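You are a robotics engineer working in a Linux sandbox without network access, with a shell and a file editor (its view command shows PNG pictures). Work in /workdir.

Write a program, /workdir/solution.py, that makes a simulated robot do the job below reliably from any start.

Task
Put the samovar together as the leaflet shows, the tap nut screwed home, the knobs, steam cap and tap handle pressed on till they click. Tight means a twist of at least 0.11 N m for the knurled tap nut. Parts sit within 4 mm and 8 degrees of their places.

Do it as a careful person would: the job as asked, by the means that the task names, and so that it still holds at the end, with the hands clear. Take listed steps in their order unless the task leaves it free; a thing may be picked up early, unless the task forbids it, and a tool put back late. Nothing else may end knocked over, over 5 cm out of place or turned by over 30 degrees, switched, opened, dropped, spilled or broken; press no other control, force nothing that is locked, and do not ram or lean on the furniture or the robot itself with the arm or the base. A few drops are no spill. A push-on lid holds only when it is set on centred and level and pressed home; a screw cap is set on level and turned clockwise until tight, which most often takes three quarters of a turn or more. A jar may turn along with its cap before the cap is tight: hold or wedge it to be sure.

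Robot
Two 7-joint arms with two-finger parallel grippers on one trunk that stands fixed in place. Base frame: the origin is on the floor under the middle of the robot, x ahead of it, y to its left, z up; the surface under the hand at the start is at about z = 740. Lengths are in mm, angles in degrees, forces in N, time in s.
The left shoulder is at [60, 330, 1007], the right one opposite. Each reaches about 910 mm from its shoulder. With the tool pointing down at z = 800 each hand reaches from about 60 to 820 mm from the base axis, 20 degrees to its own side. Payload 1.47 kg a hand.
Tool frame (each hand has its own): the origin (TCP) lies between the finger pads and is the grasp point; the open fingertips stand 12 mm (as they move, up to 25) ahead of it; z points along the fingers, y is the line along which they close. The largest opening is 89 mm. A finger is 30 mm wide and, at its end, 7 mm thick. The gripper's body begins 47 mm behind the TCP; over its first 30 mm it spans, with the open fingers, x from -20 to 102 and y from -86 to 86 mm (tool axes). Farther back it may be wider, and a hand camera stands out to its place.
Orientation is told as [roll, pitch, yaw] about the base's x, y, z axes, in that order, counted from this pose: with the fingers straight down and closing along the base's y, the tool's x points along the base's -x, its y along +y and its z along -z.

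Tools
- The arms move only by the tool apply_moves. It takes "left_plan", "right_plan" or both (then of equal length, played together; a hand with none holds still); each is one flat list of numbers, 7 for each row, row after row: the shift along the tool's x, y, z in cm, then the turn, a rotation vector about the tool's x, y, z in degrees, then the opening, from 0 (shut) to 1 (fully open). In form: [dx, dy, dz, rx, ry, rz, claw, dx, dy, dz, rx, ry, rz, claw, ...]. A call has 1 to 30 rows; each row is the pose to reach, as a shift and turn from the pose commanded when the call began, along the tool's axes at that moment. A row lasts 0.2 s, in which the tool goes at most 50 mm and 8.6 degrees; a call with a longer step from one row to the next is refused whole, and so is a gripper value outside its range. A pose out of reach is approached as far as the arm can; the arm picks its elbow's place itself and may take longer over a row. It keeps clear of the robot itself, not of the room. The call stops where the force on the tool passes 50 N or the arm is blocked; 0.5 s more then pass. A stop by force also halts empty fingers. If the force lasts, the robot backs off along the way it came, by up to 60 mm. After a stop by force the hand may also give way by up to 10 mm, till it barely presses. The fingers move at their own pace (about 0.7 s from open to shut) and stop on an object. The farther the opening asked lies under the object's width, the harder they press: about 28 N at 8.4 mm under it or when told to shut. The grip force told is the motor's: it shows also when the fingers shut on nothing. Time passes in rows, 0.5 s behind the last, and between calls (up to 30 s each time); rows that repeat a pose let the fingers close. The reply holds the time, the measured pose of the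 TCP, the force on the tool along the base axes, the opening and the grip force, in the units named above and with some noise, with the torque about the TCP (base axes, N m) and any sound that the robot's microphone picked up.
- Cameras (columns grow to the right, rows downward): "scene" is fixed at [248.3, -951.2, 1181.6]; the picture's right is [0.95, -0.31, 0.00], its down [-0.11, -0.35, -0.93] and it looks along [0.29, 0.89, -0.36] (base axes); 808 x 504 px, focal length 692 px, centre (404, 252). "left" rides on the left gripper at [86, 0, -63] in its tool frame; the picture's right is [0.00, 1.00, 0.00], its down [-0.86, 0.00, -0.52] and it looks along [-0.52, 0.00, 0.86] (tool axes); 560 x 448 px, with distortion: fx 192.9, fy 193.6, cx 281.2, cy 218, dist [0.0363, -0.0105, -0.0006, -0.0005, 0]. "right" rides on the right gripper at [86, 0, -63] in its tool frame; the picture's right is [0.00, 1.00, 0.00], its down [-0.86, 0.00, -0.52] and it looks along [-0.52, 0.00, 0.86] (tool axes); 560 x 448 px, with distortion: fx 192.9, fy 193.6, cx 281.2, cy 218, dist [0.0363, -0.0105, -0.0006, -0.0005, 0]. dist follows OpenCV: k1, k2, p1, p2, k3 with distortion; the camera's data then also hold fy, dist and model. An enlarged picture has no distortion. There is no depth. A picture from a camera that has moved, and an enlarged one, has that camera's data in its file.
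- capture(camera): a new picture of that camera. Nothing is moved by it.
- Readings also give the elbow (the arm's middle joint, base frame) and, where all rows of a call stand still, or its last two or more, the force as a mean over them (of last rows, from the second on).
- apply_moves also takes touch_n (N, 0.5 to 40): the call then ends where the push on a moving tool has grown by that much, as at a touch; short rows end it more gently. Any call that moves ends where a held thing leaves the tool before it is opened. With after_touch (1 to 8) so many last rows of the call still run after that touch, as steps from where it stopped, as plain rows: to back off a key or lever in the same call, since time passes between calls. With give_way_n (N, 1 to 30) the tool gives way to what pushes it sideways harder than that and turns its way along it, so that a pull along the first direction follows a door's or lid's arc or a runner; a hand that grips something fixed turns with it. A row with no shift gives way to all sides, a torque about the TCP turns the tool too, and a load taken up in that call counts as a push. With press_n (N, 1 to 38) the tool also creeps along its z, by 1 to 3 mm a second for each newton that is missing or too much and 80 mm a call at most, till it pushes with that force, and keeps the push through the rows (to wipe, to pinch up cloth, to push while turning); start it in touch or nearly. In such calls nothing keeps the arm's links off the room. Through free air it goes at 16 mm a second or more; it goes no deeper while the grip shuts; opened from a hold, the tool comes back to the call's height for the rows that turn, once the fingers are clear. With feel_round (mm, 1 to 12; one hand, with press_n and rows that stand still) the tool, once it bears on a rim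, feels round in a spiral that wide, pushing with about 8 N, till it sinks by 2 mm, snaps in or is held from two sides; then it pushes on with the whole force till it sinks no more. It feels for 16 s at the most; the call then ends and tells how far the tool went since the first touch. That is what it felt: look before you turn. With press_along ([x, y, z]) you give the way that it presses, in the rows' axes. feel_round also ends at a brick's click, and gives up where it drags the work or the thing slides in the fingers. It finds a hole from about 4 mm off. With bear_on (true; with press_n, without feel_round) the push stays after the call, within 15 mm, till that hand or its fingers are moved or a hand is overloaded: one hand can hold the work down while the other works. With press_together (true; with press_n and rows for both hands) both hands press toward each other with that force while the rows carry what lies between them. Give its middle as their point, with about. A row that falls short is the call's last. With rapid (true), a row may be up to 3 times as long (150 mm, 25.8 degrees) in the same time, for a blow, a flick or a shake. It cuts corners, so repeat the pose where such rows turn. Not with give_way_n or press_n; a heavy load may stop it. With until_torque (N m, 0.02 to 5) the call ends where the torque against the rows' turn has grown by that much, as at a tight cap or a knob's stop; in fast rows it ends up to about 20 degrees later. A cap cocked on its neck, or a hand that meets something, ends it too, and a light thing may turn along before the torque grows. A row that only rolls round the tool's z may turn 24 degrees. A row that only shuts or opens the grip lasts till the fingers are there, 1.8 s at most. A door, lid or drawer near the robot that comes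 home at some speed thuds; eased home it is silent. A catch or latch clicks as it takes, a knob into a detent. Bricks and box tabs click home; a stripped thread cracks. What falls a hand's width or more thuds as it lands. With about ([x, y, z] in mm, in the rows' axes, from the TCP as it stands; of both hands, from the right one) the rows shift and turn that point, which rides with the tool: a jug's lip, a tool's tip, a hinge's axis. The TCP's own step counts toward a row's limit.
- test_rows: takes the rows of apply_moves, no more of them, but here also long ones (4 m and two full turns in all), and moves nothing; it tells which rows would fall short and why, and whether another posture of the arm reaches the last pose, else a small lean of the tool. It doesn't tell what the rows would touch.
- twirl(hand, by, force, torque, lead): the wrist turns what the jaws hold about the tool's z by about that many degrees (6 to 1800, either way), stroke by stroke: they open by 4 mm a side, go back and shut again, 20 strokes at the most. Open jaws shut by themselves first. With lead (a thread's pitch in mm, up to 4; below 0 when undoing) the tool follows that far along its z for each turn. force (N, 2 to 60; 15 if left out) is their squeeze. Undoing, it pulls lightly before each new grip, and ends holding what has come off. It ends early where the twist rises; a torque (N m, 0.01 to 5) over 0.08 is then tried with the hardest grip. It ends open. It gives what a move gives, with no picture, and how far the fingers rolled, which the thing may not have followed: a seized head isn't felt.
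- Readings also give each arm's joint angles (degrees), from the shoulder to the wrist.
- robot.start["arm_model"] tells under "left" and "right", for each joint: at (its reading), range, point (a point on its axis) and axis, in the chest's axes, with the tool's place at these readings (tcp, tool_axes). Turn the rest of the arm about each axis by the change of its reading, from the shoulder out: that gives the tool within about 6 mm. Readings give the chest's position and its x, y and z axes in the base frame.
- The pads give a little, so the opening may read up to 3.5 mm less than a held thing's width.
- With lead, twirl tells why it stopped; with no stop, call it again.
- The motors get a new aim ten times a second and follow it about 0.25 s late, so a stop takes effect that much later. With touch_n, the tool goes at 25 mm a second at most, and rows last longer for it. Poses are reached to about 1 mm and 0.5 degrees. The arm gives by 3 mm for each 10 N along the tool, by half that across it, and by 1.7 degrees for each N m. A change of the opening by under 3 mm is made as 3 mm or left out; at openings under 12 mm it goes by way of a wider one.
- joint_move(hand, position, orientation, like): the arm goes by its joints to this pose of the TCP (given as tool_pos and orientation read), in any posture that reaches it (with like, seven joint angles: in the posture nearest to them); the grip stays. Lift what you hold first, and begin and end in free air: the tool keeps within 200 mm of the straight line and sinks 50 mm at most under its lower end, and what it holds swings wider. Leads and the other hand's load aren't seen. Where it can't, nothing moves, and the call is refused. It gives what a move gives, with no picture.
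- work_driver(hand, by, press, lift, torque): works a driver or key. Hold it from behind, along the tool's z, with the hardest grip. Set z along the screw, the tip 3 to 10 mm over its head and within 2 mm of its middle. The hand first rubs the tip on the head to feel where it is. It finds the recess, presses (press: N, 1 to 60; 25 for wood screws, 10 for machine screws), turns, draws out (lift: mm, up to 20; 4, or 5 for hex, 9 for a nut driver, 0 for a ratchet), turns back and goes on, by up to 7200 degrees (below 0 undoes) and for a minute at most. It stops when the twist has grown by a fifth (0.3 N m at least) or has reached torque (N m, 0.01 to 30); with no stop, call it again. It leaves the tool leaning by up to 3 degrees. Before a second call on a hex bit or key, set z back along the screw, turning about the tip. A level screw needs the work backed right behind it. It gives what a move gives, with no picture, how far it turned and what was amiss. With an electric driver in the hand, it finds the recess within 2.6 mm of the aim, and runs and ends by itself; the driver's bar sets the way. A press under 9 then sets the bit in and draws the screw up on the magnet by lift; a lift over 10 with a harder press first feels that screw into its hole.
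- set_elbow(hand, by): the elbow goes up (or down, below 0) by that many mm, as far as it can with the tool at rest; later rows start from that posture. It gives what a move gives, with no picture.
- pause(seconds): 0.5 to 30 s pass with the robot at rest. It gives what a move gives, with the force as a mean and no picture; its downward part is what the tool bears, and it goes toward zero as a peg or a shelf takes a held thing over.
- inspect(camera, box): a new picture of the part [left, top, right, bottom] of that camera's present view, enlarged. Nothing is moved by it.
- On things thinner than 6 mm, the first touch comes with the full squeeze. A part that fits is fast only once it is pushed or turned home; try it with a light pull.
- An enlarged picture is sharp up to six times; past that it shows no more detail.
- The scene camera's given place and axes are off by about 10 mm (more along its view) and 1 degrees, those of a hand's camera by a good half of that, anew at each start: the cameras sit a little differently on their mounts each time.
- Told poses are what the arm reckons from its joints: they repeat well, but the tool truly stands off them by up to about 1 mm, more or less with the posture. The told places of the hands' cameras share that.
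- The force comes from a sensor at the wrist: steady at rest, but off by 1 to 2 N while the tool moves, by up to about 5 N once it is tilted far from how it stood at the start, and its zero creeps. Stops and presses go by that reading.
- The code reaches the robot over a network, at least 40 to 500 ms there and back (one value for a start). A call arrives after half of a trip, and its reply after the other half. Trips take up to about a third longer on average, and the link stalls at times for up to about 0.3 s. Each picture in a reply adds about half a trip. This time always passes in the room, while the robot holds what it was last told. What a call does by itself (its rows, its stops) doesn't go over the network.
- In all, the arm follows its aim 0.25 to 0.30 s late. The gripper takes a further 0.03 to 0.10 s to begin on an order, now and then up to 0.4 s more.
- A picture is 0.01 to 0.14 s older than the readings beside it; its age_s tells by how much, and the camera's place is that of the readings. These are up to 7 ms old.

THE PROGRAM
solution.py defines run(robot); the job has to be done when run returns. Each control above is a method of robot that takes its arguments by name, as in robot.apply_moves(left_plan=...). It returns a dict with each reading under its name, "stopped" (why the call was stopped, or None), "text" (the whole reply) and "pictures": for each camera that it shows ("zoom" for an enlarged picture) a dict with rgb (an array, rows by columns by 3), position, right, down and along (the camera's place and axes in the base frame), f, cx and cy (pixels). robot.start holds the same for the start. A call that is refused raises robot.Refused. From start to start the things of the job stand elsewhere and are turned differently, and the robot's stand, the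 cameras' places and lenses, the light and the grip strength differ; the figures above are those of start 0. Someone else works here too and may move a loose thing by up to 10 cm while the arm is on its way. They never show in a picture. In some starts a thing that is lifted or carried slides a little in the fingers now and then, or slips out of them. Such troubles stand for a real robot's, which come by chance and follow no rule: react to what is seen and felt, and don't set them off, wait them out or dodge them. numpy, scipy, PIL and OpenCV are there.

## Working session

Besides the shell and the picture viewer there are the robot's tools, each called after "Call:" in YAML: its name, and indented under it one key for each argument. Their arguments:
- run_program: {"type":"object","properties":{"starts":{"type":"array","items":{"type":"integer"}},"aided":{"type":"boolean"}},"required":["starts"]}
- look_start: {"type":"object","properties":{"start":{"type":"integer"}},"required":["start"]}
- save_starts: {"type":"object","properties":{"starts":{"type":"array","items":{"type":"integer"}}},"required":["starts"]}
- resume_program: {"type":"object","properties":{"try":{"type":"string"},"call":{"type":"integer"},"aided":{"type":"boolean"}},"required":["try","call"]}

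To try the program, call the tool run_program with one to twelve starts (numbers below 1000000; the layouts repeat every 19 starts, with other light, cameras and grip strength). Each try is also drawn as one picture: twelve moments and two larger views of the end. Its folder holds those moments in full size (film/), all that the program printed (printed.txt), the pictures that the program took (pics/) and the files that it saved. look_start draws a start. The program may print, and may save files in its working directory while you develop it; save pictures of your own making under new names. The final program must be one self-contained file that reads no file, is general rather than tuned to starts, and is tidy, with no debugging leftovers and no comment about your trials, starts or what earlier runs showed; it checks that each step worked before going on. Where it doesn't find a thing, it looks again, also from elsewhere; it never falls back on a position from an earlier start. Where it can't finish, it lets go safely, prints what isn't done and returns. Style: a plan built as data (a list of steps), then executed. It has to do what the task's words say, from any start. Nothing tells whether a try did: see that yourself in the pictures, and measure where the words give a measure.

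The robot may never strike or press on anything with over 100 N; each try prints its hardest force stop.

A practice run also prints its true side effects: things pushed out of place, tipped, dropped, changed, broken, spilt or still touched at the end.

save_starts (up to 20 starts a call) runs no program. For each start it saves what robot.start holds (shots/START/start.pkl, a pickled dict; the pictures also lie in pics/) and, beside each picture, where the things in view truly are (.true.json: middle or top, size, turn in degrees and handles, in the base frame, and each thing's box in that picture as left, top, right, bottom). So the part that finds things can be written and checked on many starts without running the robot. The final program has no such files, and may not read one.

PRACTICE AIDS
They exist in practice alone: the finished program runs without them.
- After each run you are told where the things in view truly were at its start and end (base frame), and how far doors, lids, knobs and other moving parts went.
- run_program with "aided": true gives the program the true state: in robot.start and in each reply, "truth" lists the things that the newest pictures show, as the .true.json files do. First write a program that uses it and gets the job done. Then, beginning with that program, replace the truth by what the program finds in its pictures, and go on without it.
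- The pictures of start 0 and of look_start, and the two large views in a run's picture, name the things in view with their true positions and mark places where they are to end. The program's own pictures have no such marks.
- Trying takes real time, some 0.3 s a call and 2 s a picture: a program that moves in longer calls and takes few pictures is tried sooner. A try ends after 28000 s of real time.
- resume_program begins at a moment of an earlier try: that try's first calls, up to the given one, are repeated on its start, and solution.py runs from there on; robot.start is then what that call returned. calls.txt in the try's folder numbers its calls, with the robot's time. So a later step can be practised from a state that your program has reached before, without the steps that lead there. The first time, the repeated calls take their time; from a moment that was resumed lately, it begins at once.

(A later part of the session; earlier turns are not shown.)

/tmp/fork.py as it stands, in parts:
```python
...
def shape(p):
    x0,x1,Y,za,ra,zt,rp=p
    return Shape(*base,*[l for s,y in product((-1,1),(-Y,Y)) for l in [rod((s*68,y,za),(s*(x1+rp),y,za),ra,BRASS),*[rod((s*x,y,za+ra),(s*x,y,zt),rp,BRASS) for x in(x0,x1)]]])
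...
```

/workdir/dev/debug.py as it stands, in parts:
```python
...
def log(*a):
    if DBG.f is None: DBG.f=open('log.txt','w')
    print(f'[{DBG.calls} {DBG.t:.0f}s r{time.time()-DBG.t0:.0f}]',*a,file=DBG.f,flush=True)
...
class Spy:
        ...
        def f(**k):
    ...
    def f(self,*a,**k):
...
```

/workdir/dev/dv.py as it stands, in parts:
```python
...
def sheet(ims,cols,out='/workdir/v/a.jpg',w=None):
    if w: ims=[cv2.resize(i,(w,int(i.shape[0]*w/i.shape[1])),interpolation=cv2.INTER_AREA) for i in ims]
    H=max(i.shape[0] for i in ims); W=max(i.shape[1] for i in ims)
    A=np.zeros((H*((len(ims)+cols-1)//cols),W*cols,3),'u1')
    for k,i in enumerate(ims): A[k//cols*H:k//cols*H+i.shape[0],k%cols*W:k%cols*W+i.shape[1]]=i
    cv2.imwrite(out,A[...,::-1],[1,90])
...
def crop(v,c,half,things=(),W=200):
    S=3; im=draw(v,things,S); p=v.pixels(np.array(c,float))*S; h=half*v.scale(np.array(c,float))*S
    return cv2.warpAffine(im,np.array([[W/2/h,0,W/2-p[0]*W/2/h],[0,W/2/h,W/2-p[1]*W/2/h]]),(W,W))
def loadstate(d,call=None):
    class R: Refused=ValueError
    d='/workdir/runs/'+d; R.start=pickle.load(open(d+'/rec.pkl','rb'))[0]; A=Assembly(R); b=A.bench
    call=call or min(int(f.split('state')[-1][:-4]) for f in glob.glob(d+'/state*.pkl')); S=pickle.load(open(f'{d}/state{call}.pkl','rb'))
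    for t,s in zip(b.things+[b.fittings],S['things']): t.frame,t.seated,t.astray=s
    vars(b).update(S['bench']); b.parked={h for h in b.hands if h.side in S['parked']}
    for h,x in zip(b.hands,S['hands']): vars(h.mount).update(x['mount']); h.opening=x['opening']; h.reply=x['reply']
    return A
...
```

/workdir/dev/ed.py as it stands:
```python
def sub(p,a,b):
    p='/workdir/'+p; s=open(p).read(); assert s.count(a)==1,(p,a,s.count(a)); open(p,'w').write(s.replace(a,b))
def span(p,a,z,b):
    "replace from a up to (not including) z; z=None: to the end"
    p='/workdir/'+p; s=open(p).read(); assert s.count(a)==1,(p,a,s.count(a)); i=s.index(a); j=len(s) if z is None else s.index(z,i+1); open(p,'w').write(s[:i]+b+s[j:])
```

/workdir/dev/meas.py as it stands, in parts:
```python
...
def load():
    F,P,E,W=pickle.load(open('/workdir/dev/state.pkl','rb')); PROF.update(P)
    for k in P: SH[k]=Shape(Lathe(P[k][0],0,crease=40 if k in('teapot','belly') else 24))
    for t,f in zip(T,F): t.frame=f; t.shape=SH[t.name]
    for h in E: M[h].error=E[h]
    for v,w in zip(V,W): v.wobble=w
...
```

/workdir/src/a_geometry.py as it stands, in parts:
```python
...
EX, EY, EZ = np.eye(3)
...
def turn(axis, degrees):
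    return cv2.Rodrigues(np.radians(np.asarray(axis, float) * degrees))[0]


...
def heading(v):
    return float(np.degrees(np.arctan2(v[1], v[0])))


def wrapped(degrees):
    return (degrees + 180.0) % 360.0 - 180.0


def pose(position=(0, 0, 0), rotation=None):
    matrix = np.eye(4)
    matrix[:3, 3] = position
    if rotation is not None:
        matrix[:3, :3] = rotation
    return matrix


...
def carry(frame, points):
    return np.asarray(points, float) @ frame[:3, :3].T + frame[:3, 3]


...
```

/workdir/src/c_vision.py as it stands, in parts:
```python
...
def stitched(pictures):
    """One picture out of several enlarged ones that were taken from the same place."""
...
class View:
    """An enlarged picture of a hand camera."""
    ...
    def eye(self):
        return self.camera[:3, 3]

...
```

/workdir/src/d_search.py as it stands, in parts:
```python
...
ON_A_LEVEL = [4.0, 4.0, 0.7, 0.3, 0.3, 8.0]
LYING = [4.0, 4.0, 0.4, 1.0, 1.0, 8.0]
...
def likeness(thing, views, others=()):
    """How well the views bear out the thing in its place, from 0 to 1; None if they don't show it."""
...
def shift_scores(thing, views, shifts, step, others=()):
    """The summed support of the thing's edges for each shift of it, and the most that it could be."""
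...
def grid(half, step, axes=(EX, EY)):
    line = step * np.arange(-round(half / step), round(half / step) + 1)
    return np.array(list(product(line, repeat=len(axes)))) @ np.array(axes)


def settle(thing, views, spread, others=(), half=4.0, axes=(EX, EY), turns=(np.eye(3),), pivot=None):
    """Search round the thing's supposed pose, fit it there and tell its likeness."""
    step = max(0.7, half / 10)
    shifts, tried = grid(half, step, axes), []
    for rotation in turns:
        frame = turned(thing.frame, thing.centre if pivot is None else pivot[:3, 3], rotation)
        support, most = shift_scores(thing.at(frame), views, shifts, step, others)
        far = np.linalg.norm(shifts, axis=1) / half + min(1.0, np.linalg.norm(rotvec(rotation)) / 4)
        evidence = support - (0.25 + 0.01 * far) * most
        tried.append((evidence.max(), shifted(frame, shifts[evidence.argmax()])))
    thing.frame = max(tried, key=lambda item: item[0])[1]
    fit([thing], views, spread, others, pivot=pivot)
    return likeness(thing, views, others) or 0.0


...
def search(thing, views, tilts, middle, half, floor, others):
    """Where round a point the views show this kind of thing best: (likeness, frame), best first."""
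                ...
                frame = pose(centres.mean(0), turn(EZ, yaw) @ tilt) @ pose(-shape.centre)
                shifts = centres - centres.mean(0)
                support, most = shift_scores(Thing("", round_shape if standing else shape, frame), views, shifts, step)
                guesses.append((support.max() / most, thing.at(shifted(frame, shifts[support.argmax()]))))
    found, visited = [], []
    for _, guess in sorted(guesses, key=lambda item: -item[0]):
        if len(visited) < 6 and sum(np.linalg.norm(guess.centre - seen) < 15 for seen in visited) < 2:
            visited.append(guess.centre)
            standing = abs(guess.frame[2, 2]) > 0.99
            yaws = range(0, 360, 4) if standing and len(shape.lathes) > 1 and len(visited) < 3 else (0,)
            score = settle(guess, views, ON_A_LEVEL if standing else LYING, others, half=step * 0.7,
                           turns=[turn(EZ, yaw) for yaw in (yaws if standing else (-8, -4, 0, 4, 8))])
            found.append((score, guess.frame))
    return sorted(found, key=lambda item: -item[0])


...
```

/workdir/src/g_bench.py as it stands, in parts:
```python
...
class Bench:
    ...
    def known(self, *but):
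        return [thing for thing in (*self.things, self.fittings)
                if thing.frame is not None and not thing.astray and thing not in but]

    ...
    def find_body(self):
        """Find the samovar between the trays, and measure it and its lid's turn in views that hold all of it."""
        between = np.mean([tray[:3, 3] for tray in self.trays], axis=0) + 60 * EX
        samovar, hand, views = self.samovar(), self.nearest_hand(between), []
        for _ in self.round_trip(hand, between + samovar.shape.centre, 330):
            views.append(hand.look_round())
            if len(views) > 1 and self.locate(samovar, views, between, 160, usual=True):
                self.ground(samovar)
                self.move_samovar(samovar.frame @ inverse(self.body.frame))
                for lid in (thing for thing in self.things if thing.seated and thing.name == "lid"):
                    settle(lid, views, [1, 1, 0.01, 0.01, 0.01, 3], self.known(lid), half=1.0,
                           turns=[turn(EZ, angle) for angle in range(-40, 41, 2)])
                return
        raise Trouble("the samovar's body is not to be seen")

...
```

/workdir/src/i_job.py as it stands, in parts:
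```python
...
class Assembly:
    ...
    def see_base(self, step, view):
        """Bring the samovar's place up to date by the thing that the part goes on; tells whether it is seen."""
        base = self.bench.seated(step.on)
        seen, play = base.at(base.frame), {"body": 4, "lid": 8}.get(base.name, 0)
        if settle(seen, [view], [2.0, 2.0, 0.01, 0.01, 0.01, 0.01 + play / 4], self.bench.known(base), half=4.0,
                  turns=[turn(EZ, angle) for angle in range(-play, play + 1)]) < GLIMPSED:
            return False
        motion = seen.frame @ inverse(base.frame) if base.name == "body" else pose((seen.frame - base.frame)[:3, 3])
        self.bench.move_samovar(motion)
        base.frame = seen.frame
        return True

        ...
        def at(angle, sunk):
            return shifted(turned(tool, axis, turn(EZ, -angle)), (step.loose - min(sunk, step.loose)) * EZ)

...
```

```bash
cd /workdir; grep -n "see \|!!\|== \|plan\|search\|stopped" runs/016_start51/log.txt | sed -E 's/ [0-9]+s r[0-9]+\]/]/; s/array//; s/ +/ /g' | cut -c1-200 | sed -n 1,60p
```

```text
7:[23] search teapot [0.5 0.28 0.24 0.17] [575.54 396.12 742.08] lean 0 (([-0.52, 0.07, -1.92]), 0, 3.0)
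8:[23] search fire tube [0.57 0.32 0.23 0.2 ] [565.91 309.87 742.39] lean 0 (([ 1.09, 1.93, -1.61]), 0, -175.0)
9:[23] search lid [0.56 0.34 0.23 0.2 ] [400.5 415.67 742.28] lean 0 (([ 1.41, -1.32, -1.72]), 0, -87.0)
10:[23] search crown [0.55 0.29 0.2 0.19] [368.37 282.05 742.85] lean 0 (([ 3.48, 0.01, -1.15]), 0, 168.0)
17:[46] search basket [0.65 0.36 0.33 0.18] [ 569.43 -142. 740.93] lean 0 (([ 0.34, -1.27, -3.07]), 0, 146.0)
18:[46] search strainer [0.8 0.3 0.29 0.26] [ 551.53 -214.9 740.62] lean 0 (([ 0.52, 0.05, -2.88]), 0, -90.0)
19:[46] search drip bowl [0.71 0.71 0.27 0.21] [ 488.73 -175.19 740.71] lean 0 (([ 0.74, -0.24, -2.79]), 0, -90.0)
20:[46] search teapot lid [0.83 0.37 0.35 0.22] [ 551.71 -304.6 741.12] lean 0 (([-0.35, 0.42, -2.88]), 0, -90.0)
21:[46] search tap cone [0.69 0.4 0.26 0.25] [ 483.16 -282.8 740.5 ] lean 0 (([ 1.14, 0.19, -3.5 ]), 0, 9.0)
22:[46] search tap nut [0.83 0.83 0.51 0.35] [ 348.35 -340.83 740.5 ] lean 0 (([ 0.36, 1.17, -3.5 ]), 0, -123.0)
23:[46] search knob [0.8 0.69 0.43 0.36] [ 466.06 -318.74 740.35] lean 0 (([ 0.06, 0.25, -3.65]), 0, 15.0)
24:[46] search knob [0.69 0.43 0.36 0.31] [ 321.48 -122.83 741.61] lean 0 (([ 1.49, 0.18, -2.39]), 0, 72.0)
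25:[46] search steam cap [0.88 0.44 0.34 0.32] [ 481.87 -239.98 740.46] lean 0 
26:[46] search grip [0.71 0.71 0.65 0.65] [ 391.02 -251.34 752.94] lean 90 (([ 0.71, -0.22, -0.1 ]), 0, 5.0)
27:[46] search grip [0.65 0.65 0.27 0.27] [ 324.72 -241.75 753.12] lean 90 (([0.53, 0.41, 0. ]), 0, -6.0)
28:[46] search tap handle [0.74 0.74 0.31 0.3 ] [ 329.26 -184.06 755.61] lean 103 (([ 0.2 , 0.49, -0.28]), 103, 40.0)
32:[57] search body [0.54 0.44 0.1 0.09] [408.58 82.17 739.72] lean 0 (([-107.35, 12.67, -0.44]), 0, 82.0)
33:[57] == state drip bowl
35:[57] plan drip bowl left cost 2.1 tilt 0>-0 open 78 to [266.09 96.48 745.8 ]
38:[60] see pick drip bowl 0.94 moved [-1.09 0.45 0.01 0.03 0.03 -0.05] at [ 487.19 -174.46 744.01] lean 0.0 err (([-0.8 , 0.53, 0.51]), 0, -90.0)
41:[63] see pick drip bowl 0.93 moved [-0.02 -0.06 0.01 0.03 0.02 -0. ] at [ 486.99 -174.71 744.03] lean 0.1 err (([-0.99, 0.28, 0.53]), 0, -90.0)
46:[68] see follow_slide drip bowl 0.96 moved [ 0.05 -0.09 0.12 -0.01 -0.02 -0.01] at [242.12 100.55 753.71] lean 0.2 err (([-0.93, 0.53, 0.21]), 0, -96.0)
47:[68] see see_base body 0.19 moved [-3.91 1.99 0. -0. 0. 4.09] at [404.48 84.31 740. ] lean 0.0 err (([-111.5 , 10.81, 0. ]), 0, 82.0)
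52:[80] search body [0.52 0.46 0.12 0.09] [408.8 82.59 739.96] lean 0 (([-107.17, 12.87, -0.2 ]), 0, 82.0)
55:[83] see follow_slide drip bowl 0.96 moved [ 0.06 -0.1 0.14 -0.01 -0.01 -0.01] at [243.22 99.71 753.24] lean 0.2 err (([-0.81, 0.67, -0.26]), 0, -96.0)
56:[83] see see_base body 0.21 moved [-4.43 -4.53 0. -0. 0. 2.23] at [404.13 78.03 740. ] lean 0.0 err (([-111.77, 6.25, 0. ]), 0, 82.0)
61:[95] search body [0.54 0.47 0.12 0.09] [408.71 82.59 739.71] lean 0 (([-107.26, 13.01, -0.46]), 0, 82.0)
62:[95] !! trouble in place the place of the drip bowl is not to be seen
65:[98] l 5 {'touch_n': 8.0} [549.2, 77.2, 866.6] [0.5, 0.1, 150.8] F [0.1, 0.2, -0.2] Tz 0.0 w 55.7 27.4 j7 -21.9 stopped in row 2 (left hand): the force on the tool changed by as much as was asked; 
66:[98] !! trouble in put_by the left hand was stopped in row 2 (left hand): the force on the tool changed by as much as was asked; the commanded pose now lies on the row's line, as far along as the t
67:[99] l 4 [554.3, 77.2, 849.6] [0.6, 0.6, 150.9] F [-0.9, 0.4, 1.8] Tz -0.03 w 56.4 28.4 j7 -23.6 stops so far: 1, the hardest at 69 N|stopped in row 3 (left hand): the force on the tool passed its 
68:[99] !! trouble in put_by the left hand was stopped in row 3 (left hand): the force on the tool passed its limit at 69 N (the readings are from after the stop); the commanded pose is now the measur
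69:[100] l 4 [555.2, 75.4, 847.7] [3.6, -0.1, 150.2] F [0.9, 0.7, 3.8] Tz 0.02 w 56.4 27.9 j7 -26.6 stops so far: 2, the hardest at 69 N|stopped in row 3 (left hand): the force on the tool passed its 
70:[100] !! trouble in put_by the left hand was stopped in row 3 (left hand): the force on the tool passed its limit at 60 N (the readings are from after the stop); the commanded pose is now the measu
71:[100] plan drip bowl left cost 2.6 tilt 3>-0 open 78 to [266.19 96.95 745.8 ]
73:[102] see pick drip bowl 0.27 moved [-0.63 -4.42 0.02 0.12 -0.04 -0.01] at [553.97 69.49 828.07] lean 2.7 err (([ -0.78, -7.92, -10.45]), 29, -178.0)
74:[102] !! trouble in place the drip bowl is no longer where it was
78:[106] see follow_slide drip bowl 0.21 moved [-2.34 -2.44 2.91 -5.35 5.18 0.05] at [543.21 74.96 755.76] lean 7.6 err (([ -1.51, -4.8 , -10.86]), 29, 177.0)
79:[107] l 4 {'touch_n': 2.5} [545.5, 74.7, 783.5] [0.2, 0.2, 45.6] F [2.9, 0.9, 0.4] Tz 0.0 w 55.7 25.7 j7 -122.5 stops so far: 2, the hardest at 69 N|stopped in row 4 (left hand): the force on the t
91:[121] see study drip bowl 0.55 moved [ 6.67 3.77 4.07 -1.55 -14.38 -1.55] at [551.08 78.29 744.07] lean 14.5 err (([ 3.74, -0.3 , -5.85]), 0, 178.0)
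92:[121] plan drip bowl right cost 7.0 tilt -4>-18 open 78 to [266.19 96.95 745.8 ]
97:[126] see pick drip bowl 0.3 moved [-3.33 0.26 0.01 0.01 0.11 -0. ] at [547.75 78.55 745.36] lean 14.4 err (([ 0.43, -0.04, -4.56]), 0, 178.0)
98:[126] !! trouble in place the drip bowl is no longer where it was
104:[143] search drip bowl [0.63 0.22 0.21 0.19] [543.37 79.1 740.7 ] lean 0 (([-0.63, 0.1 , -8.8 ]), 0, 178.0)
111:[152] see study drip bowl 0.49 moved [ 0.29 0.03 1.67 0.14 0.76 -0.29] at [543.67 79.13 742.37] lean 0.8 err (([-0.16, 0.1 , -7.13]), 0, 178.0)
112:[152] search drip bowl [0.63 0.52 0.39 0.35] [543.37 79.1 740.7 ] lean 0 (([-0.63, 0.1 , -8.8 ]), 0, 178.0)
119:[161] see study drip bowl 0.52 moved [-0.15 5.98 1.08 14.52 2.09 0.45] at [543.23 85.08 741.79] lean 14.6 err (([-0.28, 2.7 , -8.15]), 0, 178.0)
120:[161] plan drip bowl left cost 4.8 tilt -15>-0 open 78 to [266.19 96.95 745.8 ]
122:[163] l 5 {'touch_n': 8.0} [545.0, 74.8, 838.7] [-5.3, -13.5, 120.2] F [-0.1, -1.3, 0.9] Tz 0.04 w 78.1 0.8 j7 -26.8 stops so far: 2, the hardest at 69 N|stopped in row 3 (left hand): the force on
123:[163] !! trouble in place the left hand was stopped in row 3 (left hand): the force on the tool changed by as much as was asked; the commanded pose now lies on the row's line, as far along as the 
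125:[164] plan drip bowl left cost 4.5 tilt -15>-0 open 78 to [266.19 96.95 745.8 ]
128:[167] l 5 {'touch_n': 8.0} [545.4, 75.1, 838.6] [-5.1, -13.8, 120.7] F [0.6, -0.4, 1.6] Tz 0.03 w 78.1 0.2 j7 -26.2 stops so far: 2, the hardest at 69 N|stopped in row 3 (left hand): the force on 
129:[167] !! trouble in place the left hand was stopped in row 3 (left hand): the force on the tool changed by as much as was asked; the commanded pose now lies on the row's line, as far along as the 
131:[168] plan drip bowl left cost 4.5 tilt -15>-0 open 78 to [266.19 96.95 745.8 ]
134:[171] l 5 {'touch_n': 8.0} [545.6, 74.6, 838.6] [-5.4, -13.4, 120.3] F [0.7, -0.7, 1.2] Tz 0.05 w 78.1 0.3 j7 -25.9 stops so far: 2, the hardest at 69 N|stopped in row 3 (left hand): the force on 
135:[171] !! trouble in place the left hand was stopped in row 3 (left hand): the force on the tool changed by as much as was asked; the commanded pose now lies on the row's line, as far along as the 
137:[172] plan drip bowl left cost 4.5 tilt -15>-0 open 78 to [266.19 96.95 745.8 ]
140:[175] l 5 {'touch_n': 8.0} [546.0, 74.3, 838.2] [-5.2, -13.4, 120.7] F [0.8, -0.4, 1.4] Tz 0.03 w 78.1 0.5 j7 -25.4 stops so far: 2, the hardest at 69 N|stopped in row 3 (left hand): the force on 
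141:[175] !! trouble in place the left hand was stopped in row 3 (left hand): the force on the tool changed by as much as was asked; the commanded pose now lies on the row's line, as far along as the 
143:[176] plan drip bowl left cost 4.5 tilt -15>-0 open 78 to [266.19 96.95 745.8 ]
```

View /workdir/runs/016_start51/film.png

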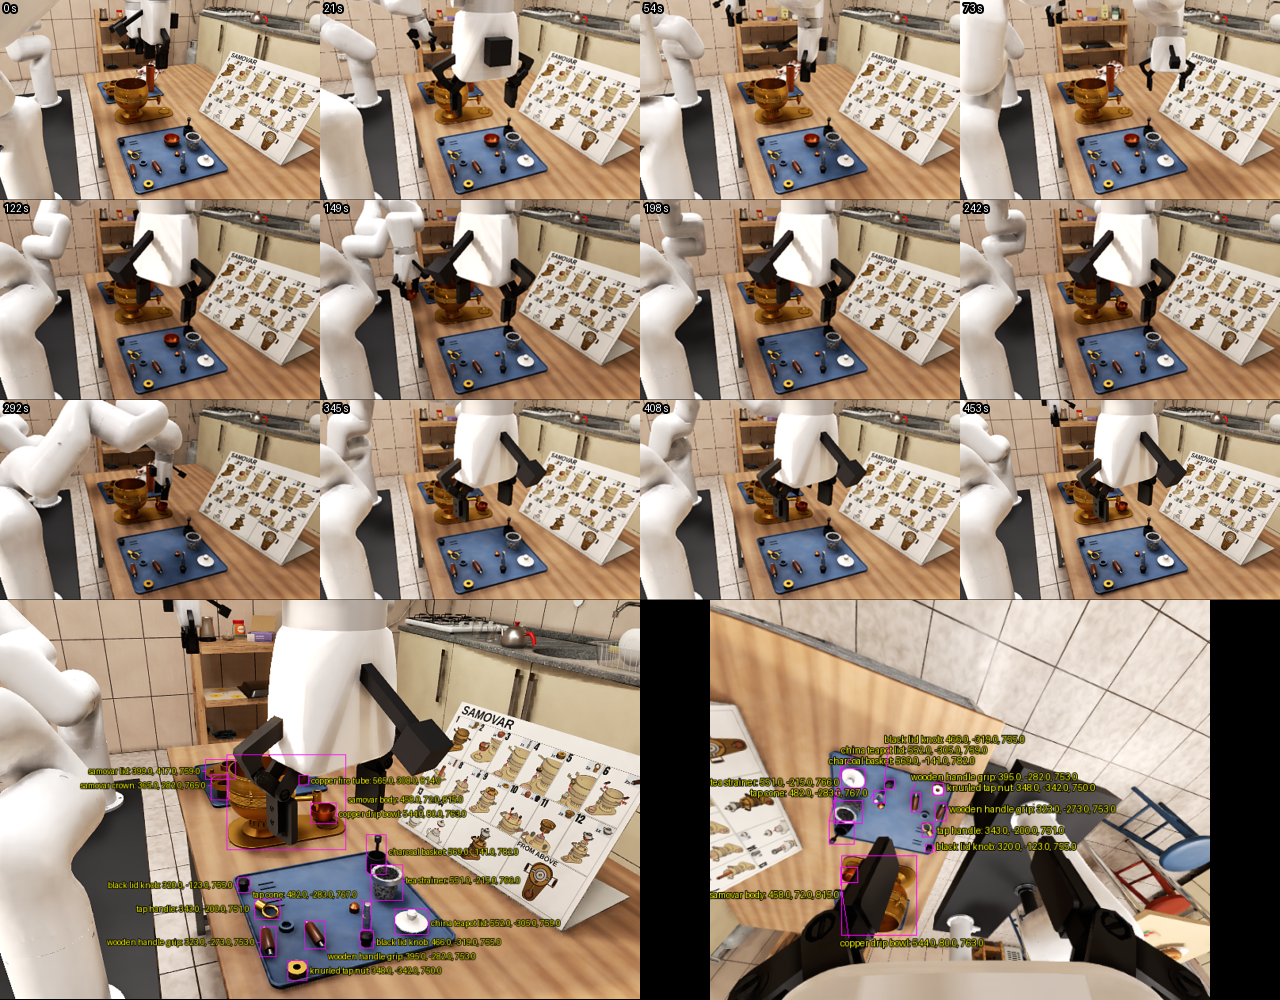

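```bash
cd /workdir && sed -n 44,60p runs/016_start51/calls.txt | cut -c1-120; ls runs/016_start51/pics | sed -n 60,100p | tr '\n' ' '; cat dev/svtest.py; cat dev/replay.py
```

```text
44 73.9 s inspect
45 74.4 s inspect
46 75.0 s inspect
47 108.9 s apply_moves
48 113.5 s apply_moves
49 113.8 s inspect
50 114.4 s inspect
51 115.0 s inspect
52 115.5 s inspect
53 120.1 s apply_moves
54 120.4 s inspect
55 121.0 s inspect
56 121.6 s inspect
57 122.2 s inspect
58 133.5 s apply_moves
59 136.9 s apply_moves
60 137.2 s inspect
046_zoom.png 047_zoom.json 047_zoom.png 048_zoom.json 048_zoom.png 049_zoom.json 049_zoom.png 052_zoom.json 052_zoom.png 053_zoom.json 053_zoom.png 054_zoom.json 054_zoom.png 055_zoom.json 055_zoom.png 059_zoom.json 059_zoom.png 060_zoom.json 060_zoom.png 061_zoom.json 061_zoom.png 063_zoom.json 063_zoom.png 065_zoom.json 065_zoom.png 066_zoom.json 066_zoom.png 067_zoom.json 067_zoom.png 069_zoom.json 069_zoom.png 073_zoom.json 073_zoom.png 077_zoom.json 077_zoom.png 083_zoom.json 083_zoom.png 088_zoom.json 088_zoom.png 089_zoom.json 089_zoom.png exec(open('/workdir/dev/replay.py').read())
for s in sys.argv[1:]:
    R=Replay(f'/workdir/runs/013_start{s}'); A=Assembly(R); b=A.bench; V=[]; S={}
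    _s=globals().setdefault('_s0',search)
    def search(thing,views,*a):
        r=_s(thing,views,*a); V.append(views); S[thing]=([x[0] for x in r],terr(thing.at(r[0][1]),R.truth)[0] if r else 0,views); return r
    t=time.time(); A.prepare(); print('==',s,'%.0fs'%(time.time()-t),*[difference(h.mount.error,pose()) for h in b.hands])
    for t in b.things:
        if t.frame is None: print('  MISSING',t.name,np.array(S[t][0][:3])); continue
        e=terr(t,R.truth); l=likeness(t,S[t][2],b.known(t))
        if np.linalg.norm(e[0][:2])>1.6 or abs(e[0][2])>2 or S[t][0][0]<.58: print('  ',t.name,np.array(S[t][0][:3]),S[t][1],'->%.2f'%l,e[0],'lean %.0f/%d'%(t.lean,e[1]))
    for v in sum(V,[]): v._edge_distances=v._colours=None; v.tones=None
    pickle.dump(dict(trays=b.trays,things=[(t.name,t.frame) for t in b.things],views=[[{**vars(v),'mount':vars(v.mount)} for v in vs] for vs in (V[0],V[-2],V[-1])],truth=R.truth),open(f'/tmp/sv{s}.pkl','wb'))
exec(open('/workdir/dev/dv.py').read())
cv2.setNumThreads(1)
class Replay:
    Refused=ValueError
    def __init__(s,d):
        s.d=d; s.start,rec=pickle.load(open(d+'/rec.pkl','rb')); s.q=[]; last=None; s.truth={}
        fs=iter(sorted(glob.glob(d+'/pics/*_zoom.json')))
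        for c,n,k,r in rec:
            for q in r.get('truth') or []: s.truth.setdefault((q['name'],tuple(np.round(np.array(q['centre'])/30))),q)
            if n=='inspect': s.q.append((last,next(fs)))
            else: last=r
        s.truth=list(s.truth.values()); s.i=0
    def apply_moves(s,**k): return {**s.q[min(s.i,len(s.q)-1)][0],'stopped':None}
    def inspect(s,**k):
        f=s.q[s.i][1]; s.i+=1; p=json.load(open(f)); p['rgb']=cv2.imread(f[:-4]+'png')[...,::-1]; return {'pictures':{'zoom':p}}
def terr(t,truth):
    c=t.centre if t.name!='body' else carry(t.frame,[0,-54,75])
    L=[(c-q['centre'],q['tilt'],q['yaw']) for q in truth if TN.get(q['name'])==t.name]
    return min(L,key=lambda e:np.linalg.norm(e[0]),default=(np.zeros(3),0,0))
Hand.move=Hand.go=lambda self,*a,**k: self.note(self.robot.apply_moves())
_lr=Hand.look_round
Hand.look_round=lambda self: _lr(self) if len(self.robot.q)-self.robot.i>2 else View(self.picture([0,0,1,1]),self.mount,self.width)
```

```bash
cd /workdir && cat >> dev/dv.py <<'E'
def zooms(d):
    "call number -> picture loader"
    d='/workdir/runs/'+d; rec=pickle.load(open(d+'/rec.pkl','rb'))[1]
    fs=sorted(glob.glob(d+'/pics/*_zoom.json'),key=lambda f:int(f.split('/')[-1].split('_')[0])); ins=[r for r in rec if r[1]=='inspect']
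    return {r[0]:(f,r[2]['camera'],r[3].get('truth')) for r,f in zip(ins,fs)}
def zpic(z):
    p=json.load(open(z[0])); p['rgb']=cv2.imread(z[0][:-4]+'png')[...,::-1]; return p
def bodyviews(d):
    A=loadstate(d); b=A.bench; Z=zooms(d); c0=min(int(f.split('state')[-1][:-4]) for f in glob.glob('/workdir/runs/'+d+'/state*.pkl'))
    import re
    c=[int(re.match(r'\[(\d+)',l)[1]) for l in open('/workdir/runs/'+d+'/log.txt') if 'search body' in l][0]
    cs=[k for k in Z if k<=c][-8:]; h=b.hands[Z[cs[0]][1]=='right']
    tr=[q for k in cs for q in Z[k][2] or [] if q['name']=='samovar body']
    return A,[View(stitched([zpic(Z[k]) for k in cs[i:i+4]]),h.mount,88.8) for i in (0,4)],tr[0] if tr else None
E
cat > /tmp/t1.py <<'E'
exec(open('/workdir/dev/dv.py').read())
A,V,tr=bodyviews('016_start51'); b=A.bench; print(tr)
t=b.body; t2=t.at(t.frame@pose(rotation=turn(EZ,tr['yaw']-heading(t.frame[:3,0]))))
print(heading(t.frame[:3,0]))
for y in range(0,360,4):
    u=t.at(t.frame@pose(rotation=turn(EZ,y-heading(t.frame[:3,0])))); s,m=shift_scores(u,V,grid(3.5,.7),.7,b.known(t)); print(y,'%.0f %.0f %.0f %.2f'%(s.max(),m,s.max()-.25*m,likeness(u,V)),end=' | ')
print(settle(t2,V,ON_A_LEVEL,b.known(t)))
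sheet([crop(v,t.centre,170,[x],450) for x in (t,t2) for v in V],2)
E
export OMP_NUM_THREADS=1; python3 /tmp/t1.py
```

```text
{'name': 'samovar body', 'centre': [462.0, 75.0, 815.0], 'size': [224.0, 257.0, 150.0], 'yaw': 82.0, 'tilt': 0, 'foot_top_z': [740.0, 890.0]}
-95.68149329885614
0 81 219 26 0.40 | 4 81 215 28 0.42 | 8 82 214 28 0.41 | 12 79 213 26 0.41 | 16 78 213 25 0.40 | 20 77 212 24 0.39 | 24 84 214 30 0.40 | 28 82 213 29 0.39 | 32 82 210 29 0.40 | 36 77 206 26 0.40 | 40 80 203 29 0.42 | 44 79 206 27 0.42 | 48 86 208 34 0.42 | 52 99 229 42 0.45 | 56 84 211 31 0.41 | 60 81 212 28 0.41 | 64 79 212 26 0.40 | 68 80 211 28 0.39 | 72 78 214 24 0.41 | 76 74 195 25 0.41 | 80 98 195 49 0.53 | 84 105 197 55 0.54 | 88 78 201 28 0.41 | 92 72 202 22 0.39 | 96 68 201 18 0.36 | 100 74 200 24 0.37 | 104 75 199 26 0.38 | 108 83 219 28 0.40 | 112 89 220 34 0.41 | 116 86 223 30 0.39 | 120 77 217 23 0.37 | 124 77 222 21 0.37 | 128 82 223 26 0.38 | 132 80 221 25 0.38 | 136 76 220 21 0.38 | 140 75 220 20 0.39 | 144 81 218 26 0.39 | 148 85 217 31 0.40 | 152 80 216 26 0.39 | 156 80 216 26 0.41 | 160 86 218 32 0.41 | 164 86 217 31 0.41 | 168 78 216 24 0.39 | 172 79 221 24 0.40 | 176 79 219 24 0.40 | 180 76 220 21 0.39 | 184 84 216 30 0.40 | 188 81 212 28 0.41 | 192 86 212 33 0.42 | 196 79 214 25 0.41 | 200 77 209 24 0.40 | 204 84 208 32 0.41 | 208 80 203 29 0.41 | 212 82 197 33 0.42 | 216 76 194 27 0.42 | 220 78 191 30 0.44 | 224 88 189 40 0.46 | 228 93 207 42 0.47 | 232 96 205 45 0.48 | 236 90 209 37 0.46 | 240 95 205 44 0.47 | 244 93 206 42 0.46 | 248 94 204 43 0.46 | 252 92 207 40 0.46 | 256 94 206 42 0.46 | 260 110 205 58 0.53 | 264 112 207 60 0.54 | 268 97 207 45 0.47 | 272 92 208 40 0.45 | 276 85 209 32 0.43 | 280 92 207 40 0.45 | 284 90 210 38 0.45 | 288 92 209 40 0.46 | 292 90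 208 38 0.48 | 296 95 210 42 0.45 | 300 86 212 33 0.43 | 304 87 214 33 0.43 | 308 94 215 40 0.43 | 312 91 223 35 0.42 | 316 90 225 33 0.42 | 320 87 225 31 0.41 | 324 90 230 33 0.41 | 328 91 232 33 0.41 | 332 92 233 34 0.41 | 336 97 235 38 0.42 | 340 94 234 35 0.43 | 344 83 212 30 0.42 | 348 82 213 29 0.41 | 352 80 214 27 0.42 | 356 84 214 30 0.41 | 0.7254978090253404
```

View /workdir/v/a.jpg

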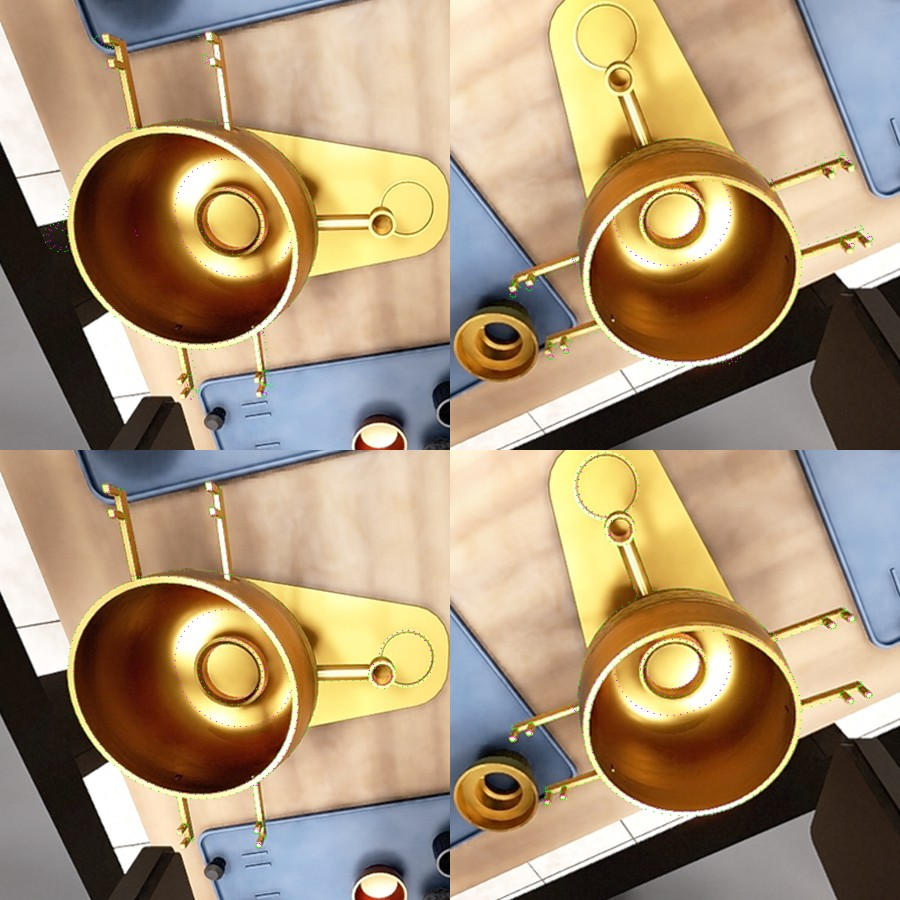

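```bash
cd /workdir && cat > /tmp/e.py <<'E'
exec(open('/workdir/dev/ed.py').read())
span('src/d_search.py','''            standing = abs(guess.frame[2, 2]) > 0.99
''','''    return sorted(found, key''','''            if abs(guess.frame[2, 2]) < 0.99:
                score = settle(guess, views, LYING, others, half=step * 0.7, turns=yaws(8, 4))
            else:
                guess.shape = round_shape
                score = settle(guess, views, ON_A_LEVEL, others, half=step * 0.7)
                if len(shape.lathes) > 1:
                    guess.shape = shape
                    score = settle(guess, views, ON_A_LEVEL, others, half=1.4,
                                   turns=yaws(180 * (len(visited) < 3), 200 / shape.radius))
            found.append((score, guess.frame))
''')
sub('src/d_search.py','''def settle(thing,''','''def yaws(half, step):
    return [turn(EZ, angle) for angle in grid(half, step, [1.0])]


def settle(thing,''')
sub('src/g_bench.py','''half=1.0,
                           turns=[turn(EZ, angle) for angle in range(-40, 41, 2)])''','''half=1.0, turns=yaws(40, 2))''')
sub('src/i_job.py','''turns=[turn(EZ, angle) for angle in range(-play, play + 1)])''','''turns=yaws(play, 1))''')
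E
python3 /tmp/e.py; cat > /tmp/t2.py <<'E'
exec(open('/workdir/dev/dv.py').read())
cv2.setNumThreads(1)
for d in sys.argv[1:]:
    A,V,tr=bodyviews(d); b=A.bench; t=b.body; t0=time.time()
    between = np.mean([tray[:3, 3] for tray in b.trays], axis=0) + 60 * EX
    r=search(t,V,[np.eye(3)],between,160,b.floor,b.known(t)); f=r[0][1]
    fl=t.at(f@pose(rotation=turn(EZ,180)))
    print(d,np.array([x[0] for x in r[:4]]),'flip %.2f'%likeness(fl,V),'yaw err %.1f'%wrapped(heading(f[:3,0])-tr['yaw']),carry(f,[0,-54,75])-tr['centre'],'%.0fs'%(time.time()-t0),flush=True)
E
export OMP_NUM_THREADS=1; (timeout 500 python3 /tmp/t2.py 016_start51 016_start49 016_start39 016_start42 016_start43 > /tmp/o1 2>&1 & timeout 500 python3 /tmp/t2.py 016_start44 016_start45 016_start53 016_start54 016_start56 > /tmp/o2 2>&1; wait); cat /tmp/o1 /tmp/o2; grep -n "search body\|!!" runs/016_start49/log.txt | cut -c1-200
```

```text
016_start51 [0.73 0.52 0.1  0.09] flip 0.69 yaw err 0.3 [-0.52  0.09 -0.75] 25s
016_start49 [0.72 0.38 0.11 0.1 ] flip 0.61 yaw err -0.1 [ 0.04  0.66 -1.35] 24s
016_start39 [0.71 0.71 0.13 0.13] flip 0.57 yaw err -0.2 [ 0.51  0.75 -1.05] 24s
016_start42 [0.67 0.45 0.26 0.14] flip 0.54 yaw err 0.0 [ 0.02  1.01 -0.25] 26s
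016_start43 [0.71 0.16 0.1  0.09] flip 0.57 yaw err -0.5 [-0.72  0.37 -1.11] 24s
016_start44 [0.7  0.3  0.11 0.09] flip 0.56 yaw err 0.1 [ 0.45 -0.58 -0.79] 23s
016_start45 [0.73 0.2  0.13 0.11] flip 0.58 yaw err 0.0 [-0.1   0.34 -0.44] 24s
016_start53 [0.7 0.7 0.1 0.1] flip 0.56 yaw err -0.2 [-1.54  1.3  -0.77] 26s
016_start54 [0.64 0.64 0.1  0.09] flip 0.60 yaw err -0.0 [-1.13 -0.22 -0.19] 25s
016_start56 [0.73 0.12 0.11 0.08] flip 0.58 yaw err -0.8 [ 0.11 -0.02 -1.23] 23s
31:[56 104s r331]   search body [0.53 0.27 0.11 0.1 ] [604.09 -71.91 738.95] lean 0 (array([ 1.6 ,  0.58, -1.07]), 0, 174.0)
51:[79 151s r404]   search body [0.59 0.23 0.13 0.11] [604.72 -72.13 739.39] lean 0 (array([ 1.47,  0.48, -0.63]), 0, 174.0)
60:[94 183s r457]   search body [0.56 0.25 0.12 0.11] [604.62 -72.38 739.17] lean 0 (array([-1.43,  0.6 , -0.92]), 0, 174.0)
61:[94 183s r457] !! trouble in place the place of the drip bowl is not to be seen
```

```bash
cd /workdir; grep -n "!!\|== \|plan\|slid " runs/016_start39/log.txt | sed -E 's/ [0-9]+s r[0-9]+\]/]/; s/array//; s/ +/ /g' | cut -c1-130 | sed -n 1,60p
```

```text
33:[57] == state drip bowl
35:[57] plan drip bowl right cost 2.1 tilt 0>-0 open 78 to [293.02 -11.77 745.8 ]
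57:[75] == state tap cone
58:[75] plan tap cone right cost 2.6 tilt -0>0 open 30 to [316.61 -19.39 806. ]
82:[96] == state tap nut
83:[96] plan tap nut right cost 1.4 tilt 0>0 open 47 to [317.02 -18.69 820. ]
156:[166] == state tap handle
163:[174] plan tap handle right cost 4.0 tilt 57>-38 open 52 to [ 367.14 -389.08 744.68]
184:[196] plan tap handle right cost 1.2 tilt -0>-0 open 26 to [317.48 -19.07 841. ]
209:[218] == state grip
210:[218] plan grip right cost 5.0 tilt -0>-0 open 82 to [423.28 67.24 870. ]
214:[221] !! trouble in place the grip is no longer where it was
230:[249] plan grip right cost 1.4 tilt 0>-2 open 38 to [423.28 67.24 870. ]
281:[295] !! trouble in place the grip does not go into its place
299:[314] plan grip right cost 1.5 tilt -0>-1 open 38 to [419.97 72.27 870. ]
343:[353] == state grip
344:[353] plan grip right cost 10.1 tilt -18>-3 open 82 to [ 389.67 -134.81 869.99]
353:[362] !! trouble in place the fingers missed the grip
364:[385] plan grip right cost 9.9 tilt -18>-3 open 82 to [ 389.67 -134.81 869.99]
371:[392] !! trouble in place the fingers missed the grip
382:[415] plan grip right cost 10.0 tilt -18>-3 open 82 to [ 451.01 -143.81 869.99]
389:[422] !! trouble in place the fingers missed the grip
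400:[445] plan grip right cost 10.0 tilt -18>-3 open 82 to [ 389.67 -134.81 869.99]
407:[452] !! trouble in place the fingers missed the grip
418:[475] plan grip right cost 10.0 tilt -18>-3 open 82 to [ 451.01 -143.81 869.99]
425:[482] !! trouble in place the fingers missed the grip
436:[505] plan grip right cost 10.0 tilt -18>-3 open 82 to [ 389.67 -134.81 869.99]
443:[512] !! trouble in place the fingers missed the grip
454:[535] plan grip right cost 9.4 tilt -18>-3 open 82 to [ 389.67 -134.81 869.99]
461:[542] !! trouble in place the fingers missed the grip
472:[565] plan grip right cost 9.4 tilt -18>-3 open 82 to [ 451.01 -143.81 869.99]
479:[572] !! trouble in place the fingers missed the grip
490:[595] plan grip right cost 9.4 tilt -18>-3 open 82 to [ 389.67 -134.81 869.99]
497:[602] !! trouble in place the fingers missed the grip
508:[625] plan grip right cost 9.3 tilt -18>-3 open 82 to [ 389.67 -134.81 869.99]
515:[632] !! trouble in place the fingers missed the grip
526:[655] plan grip right cost 9.5 tilt -18>-3 open 82 to [ 389.67 -134.81 869.99]
533:[662] !! trouble in place the fingers missed the grip
544:[685] plan grip right cost 9.5 tilt -18>-3 open 82 to [ 389.67 -134.81 869.99]
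551:[692] !! trouble in place the fingers missed the grip
555:[695] == state end
```

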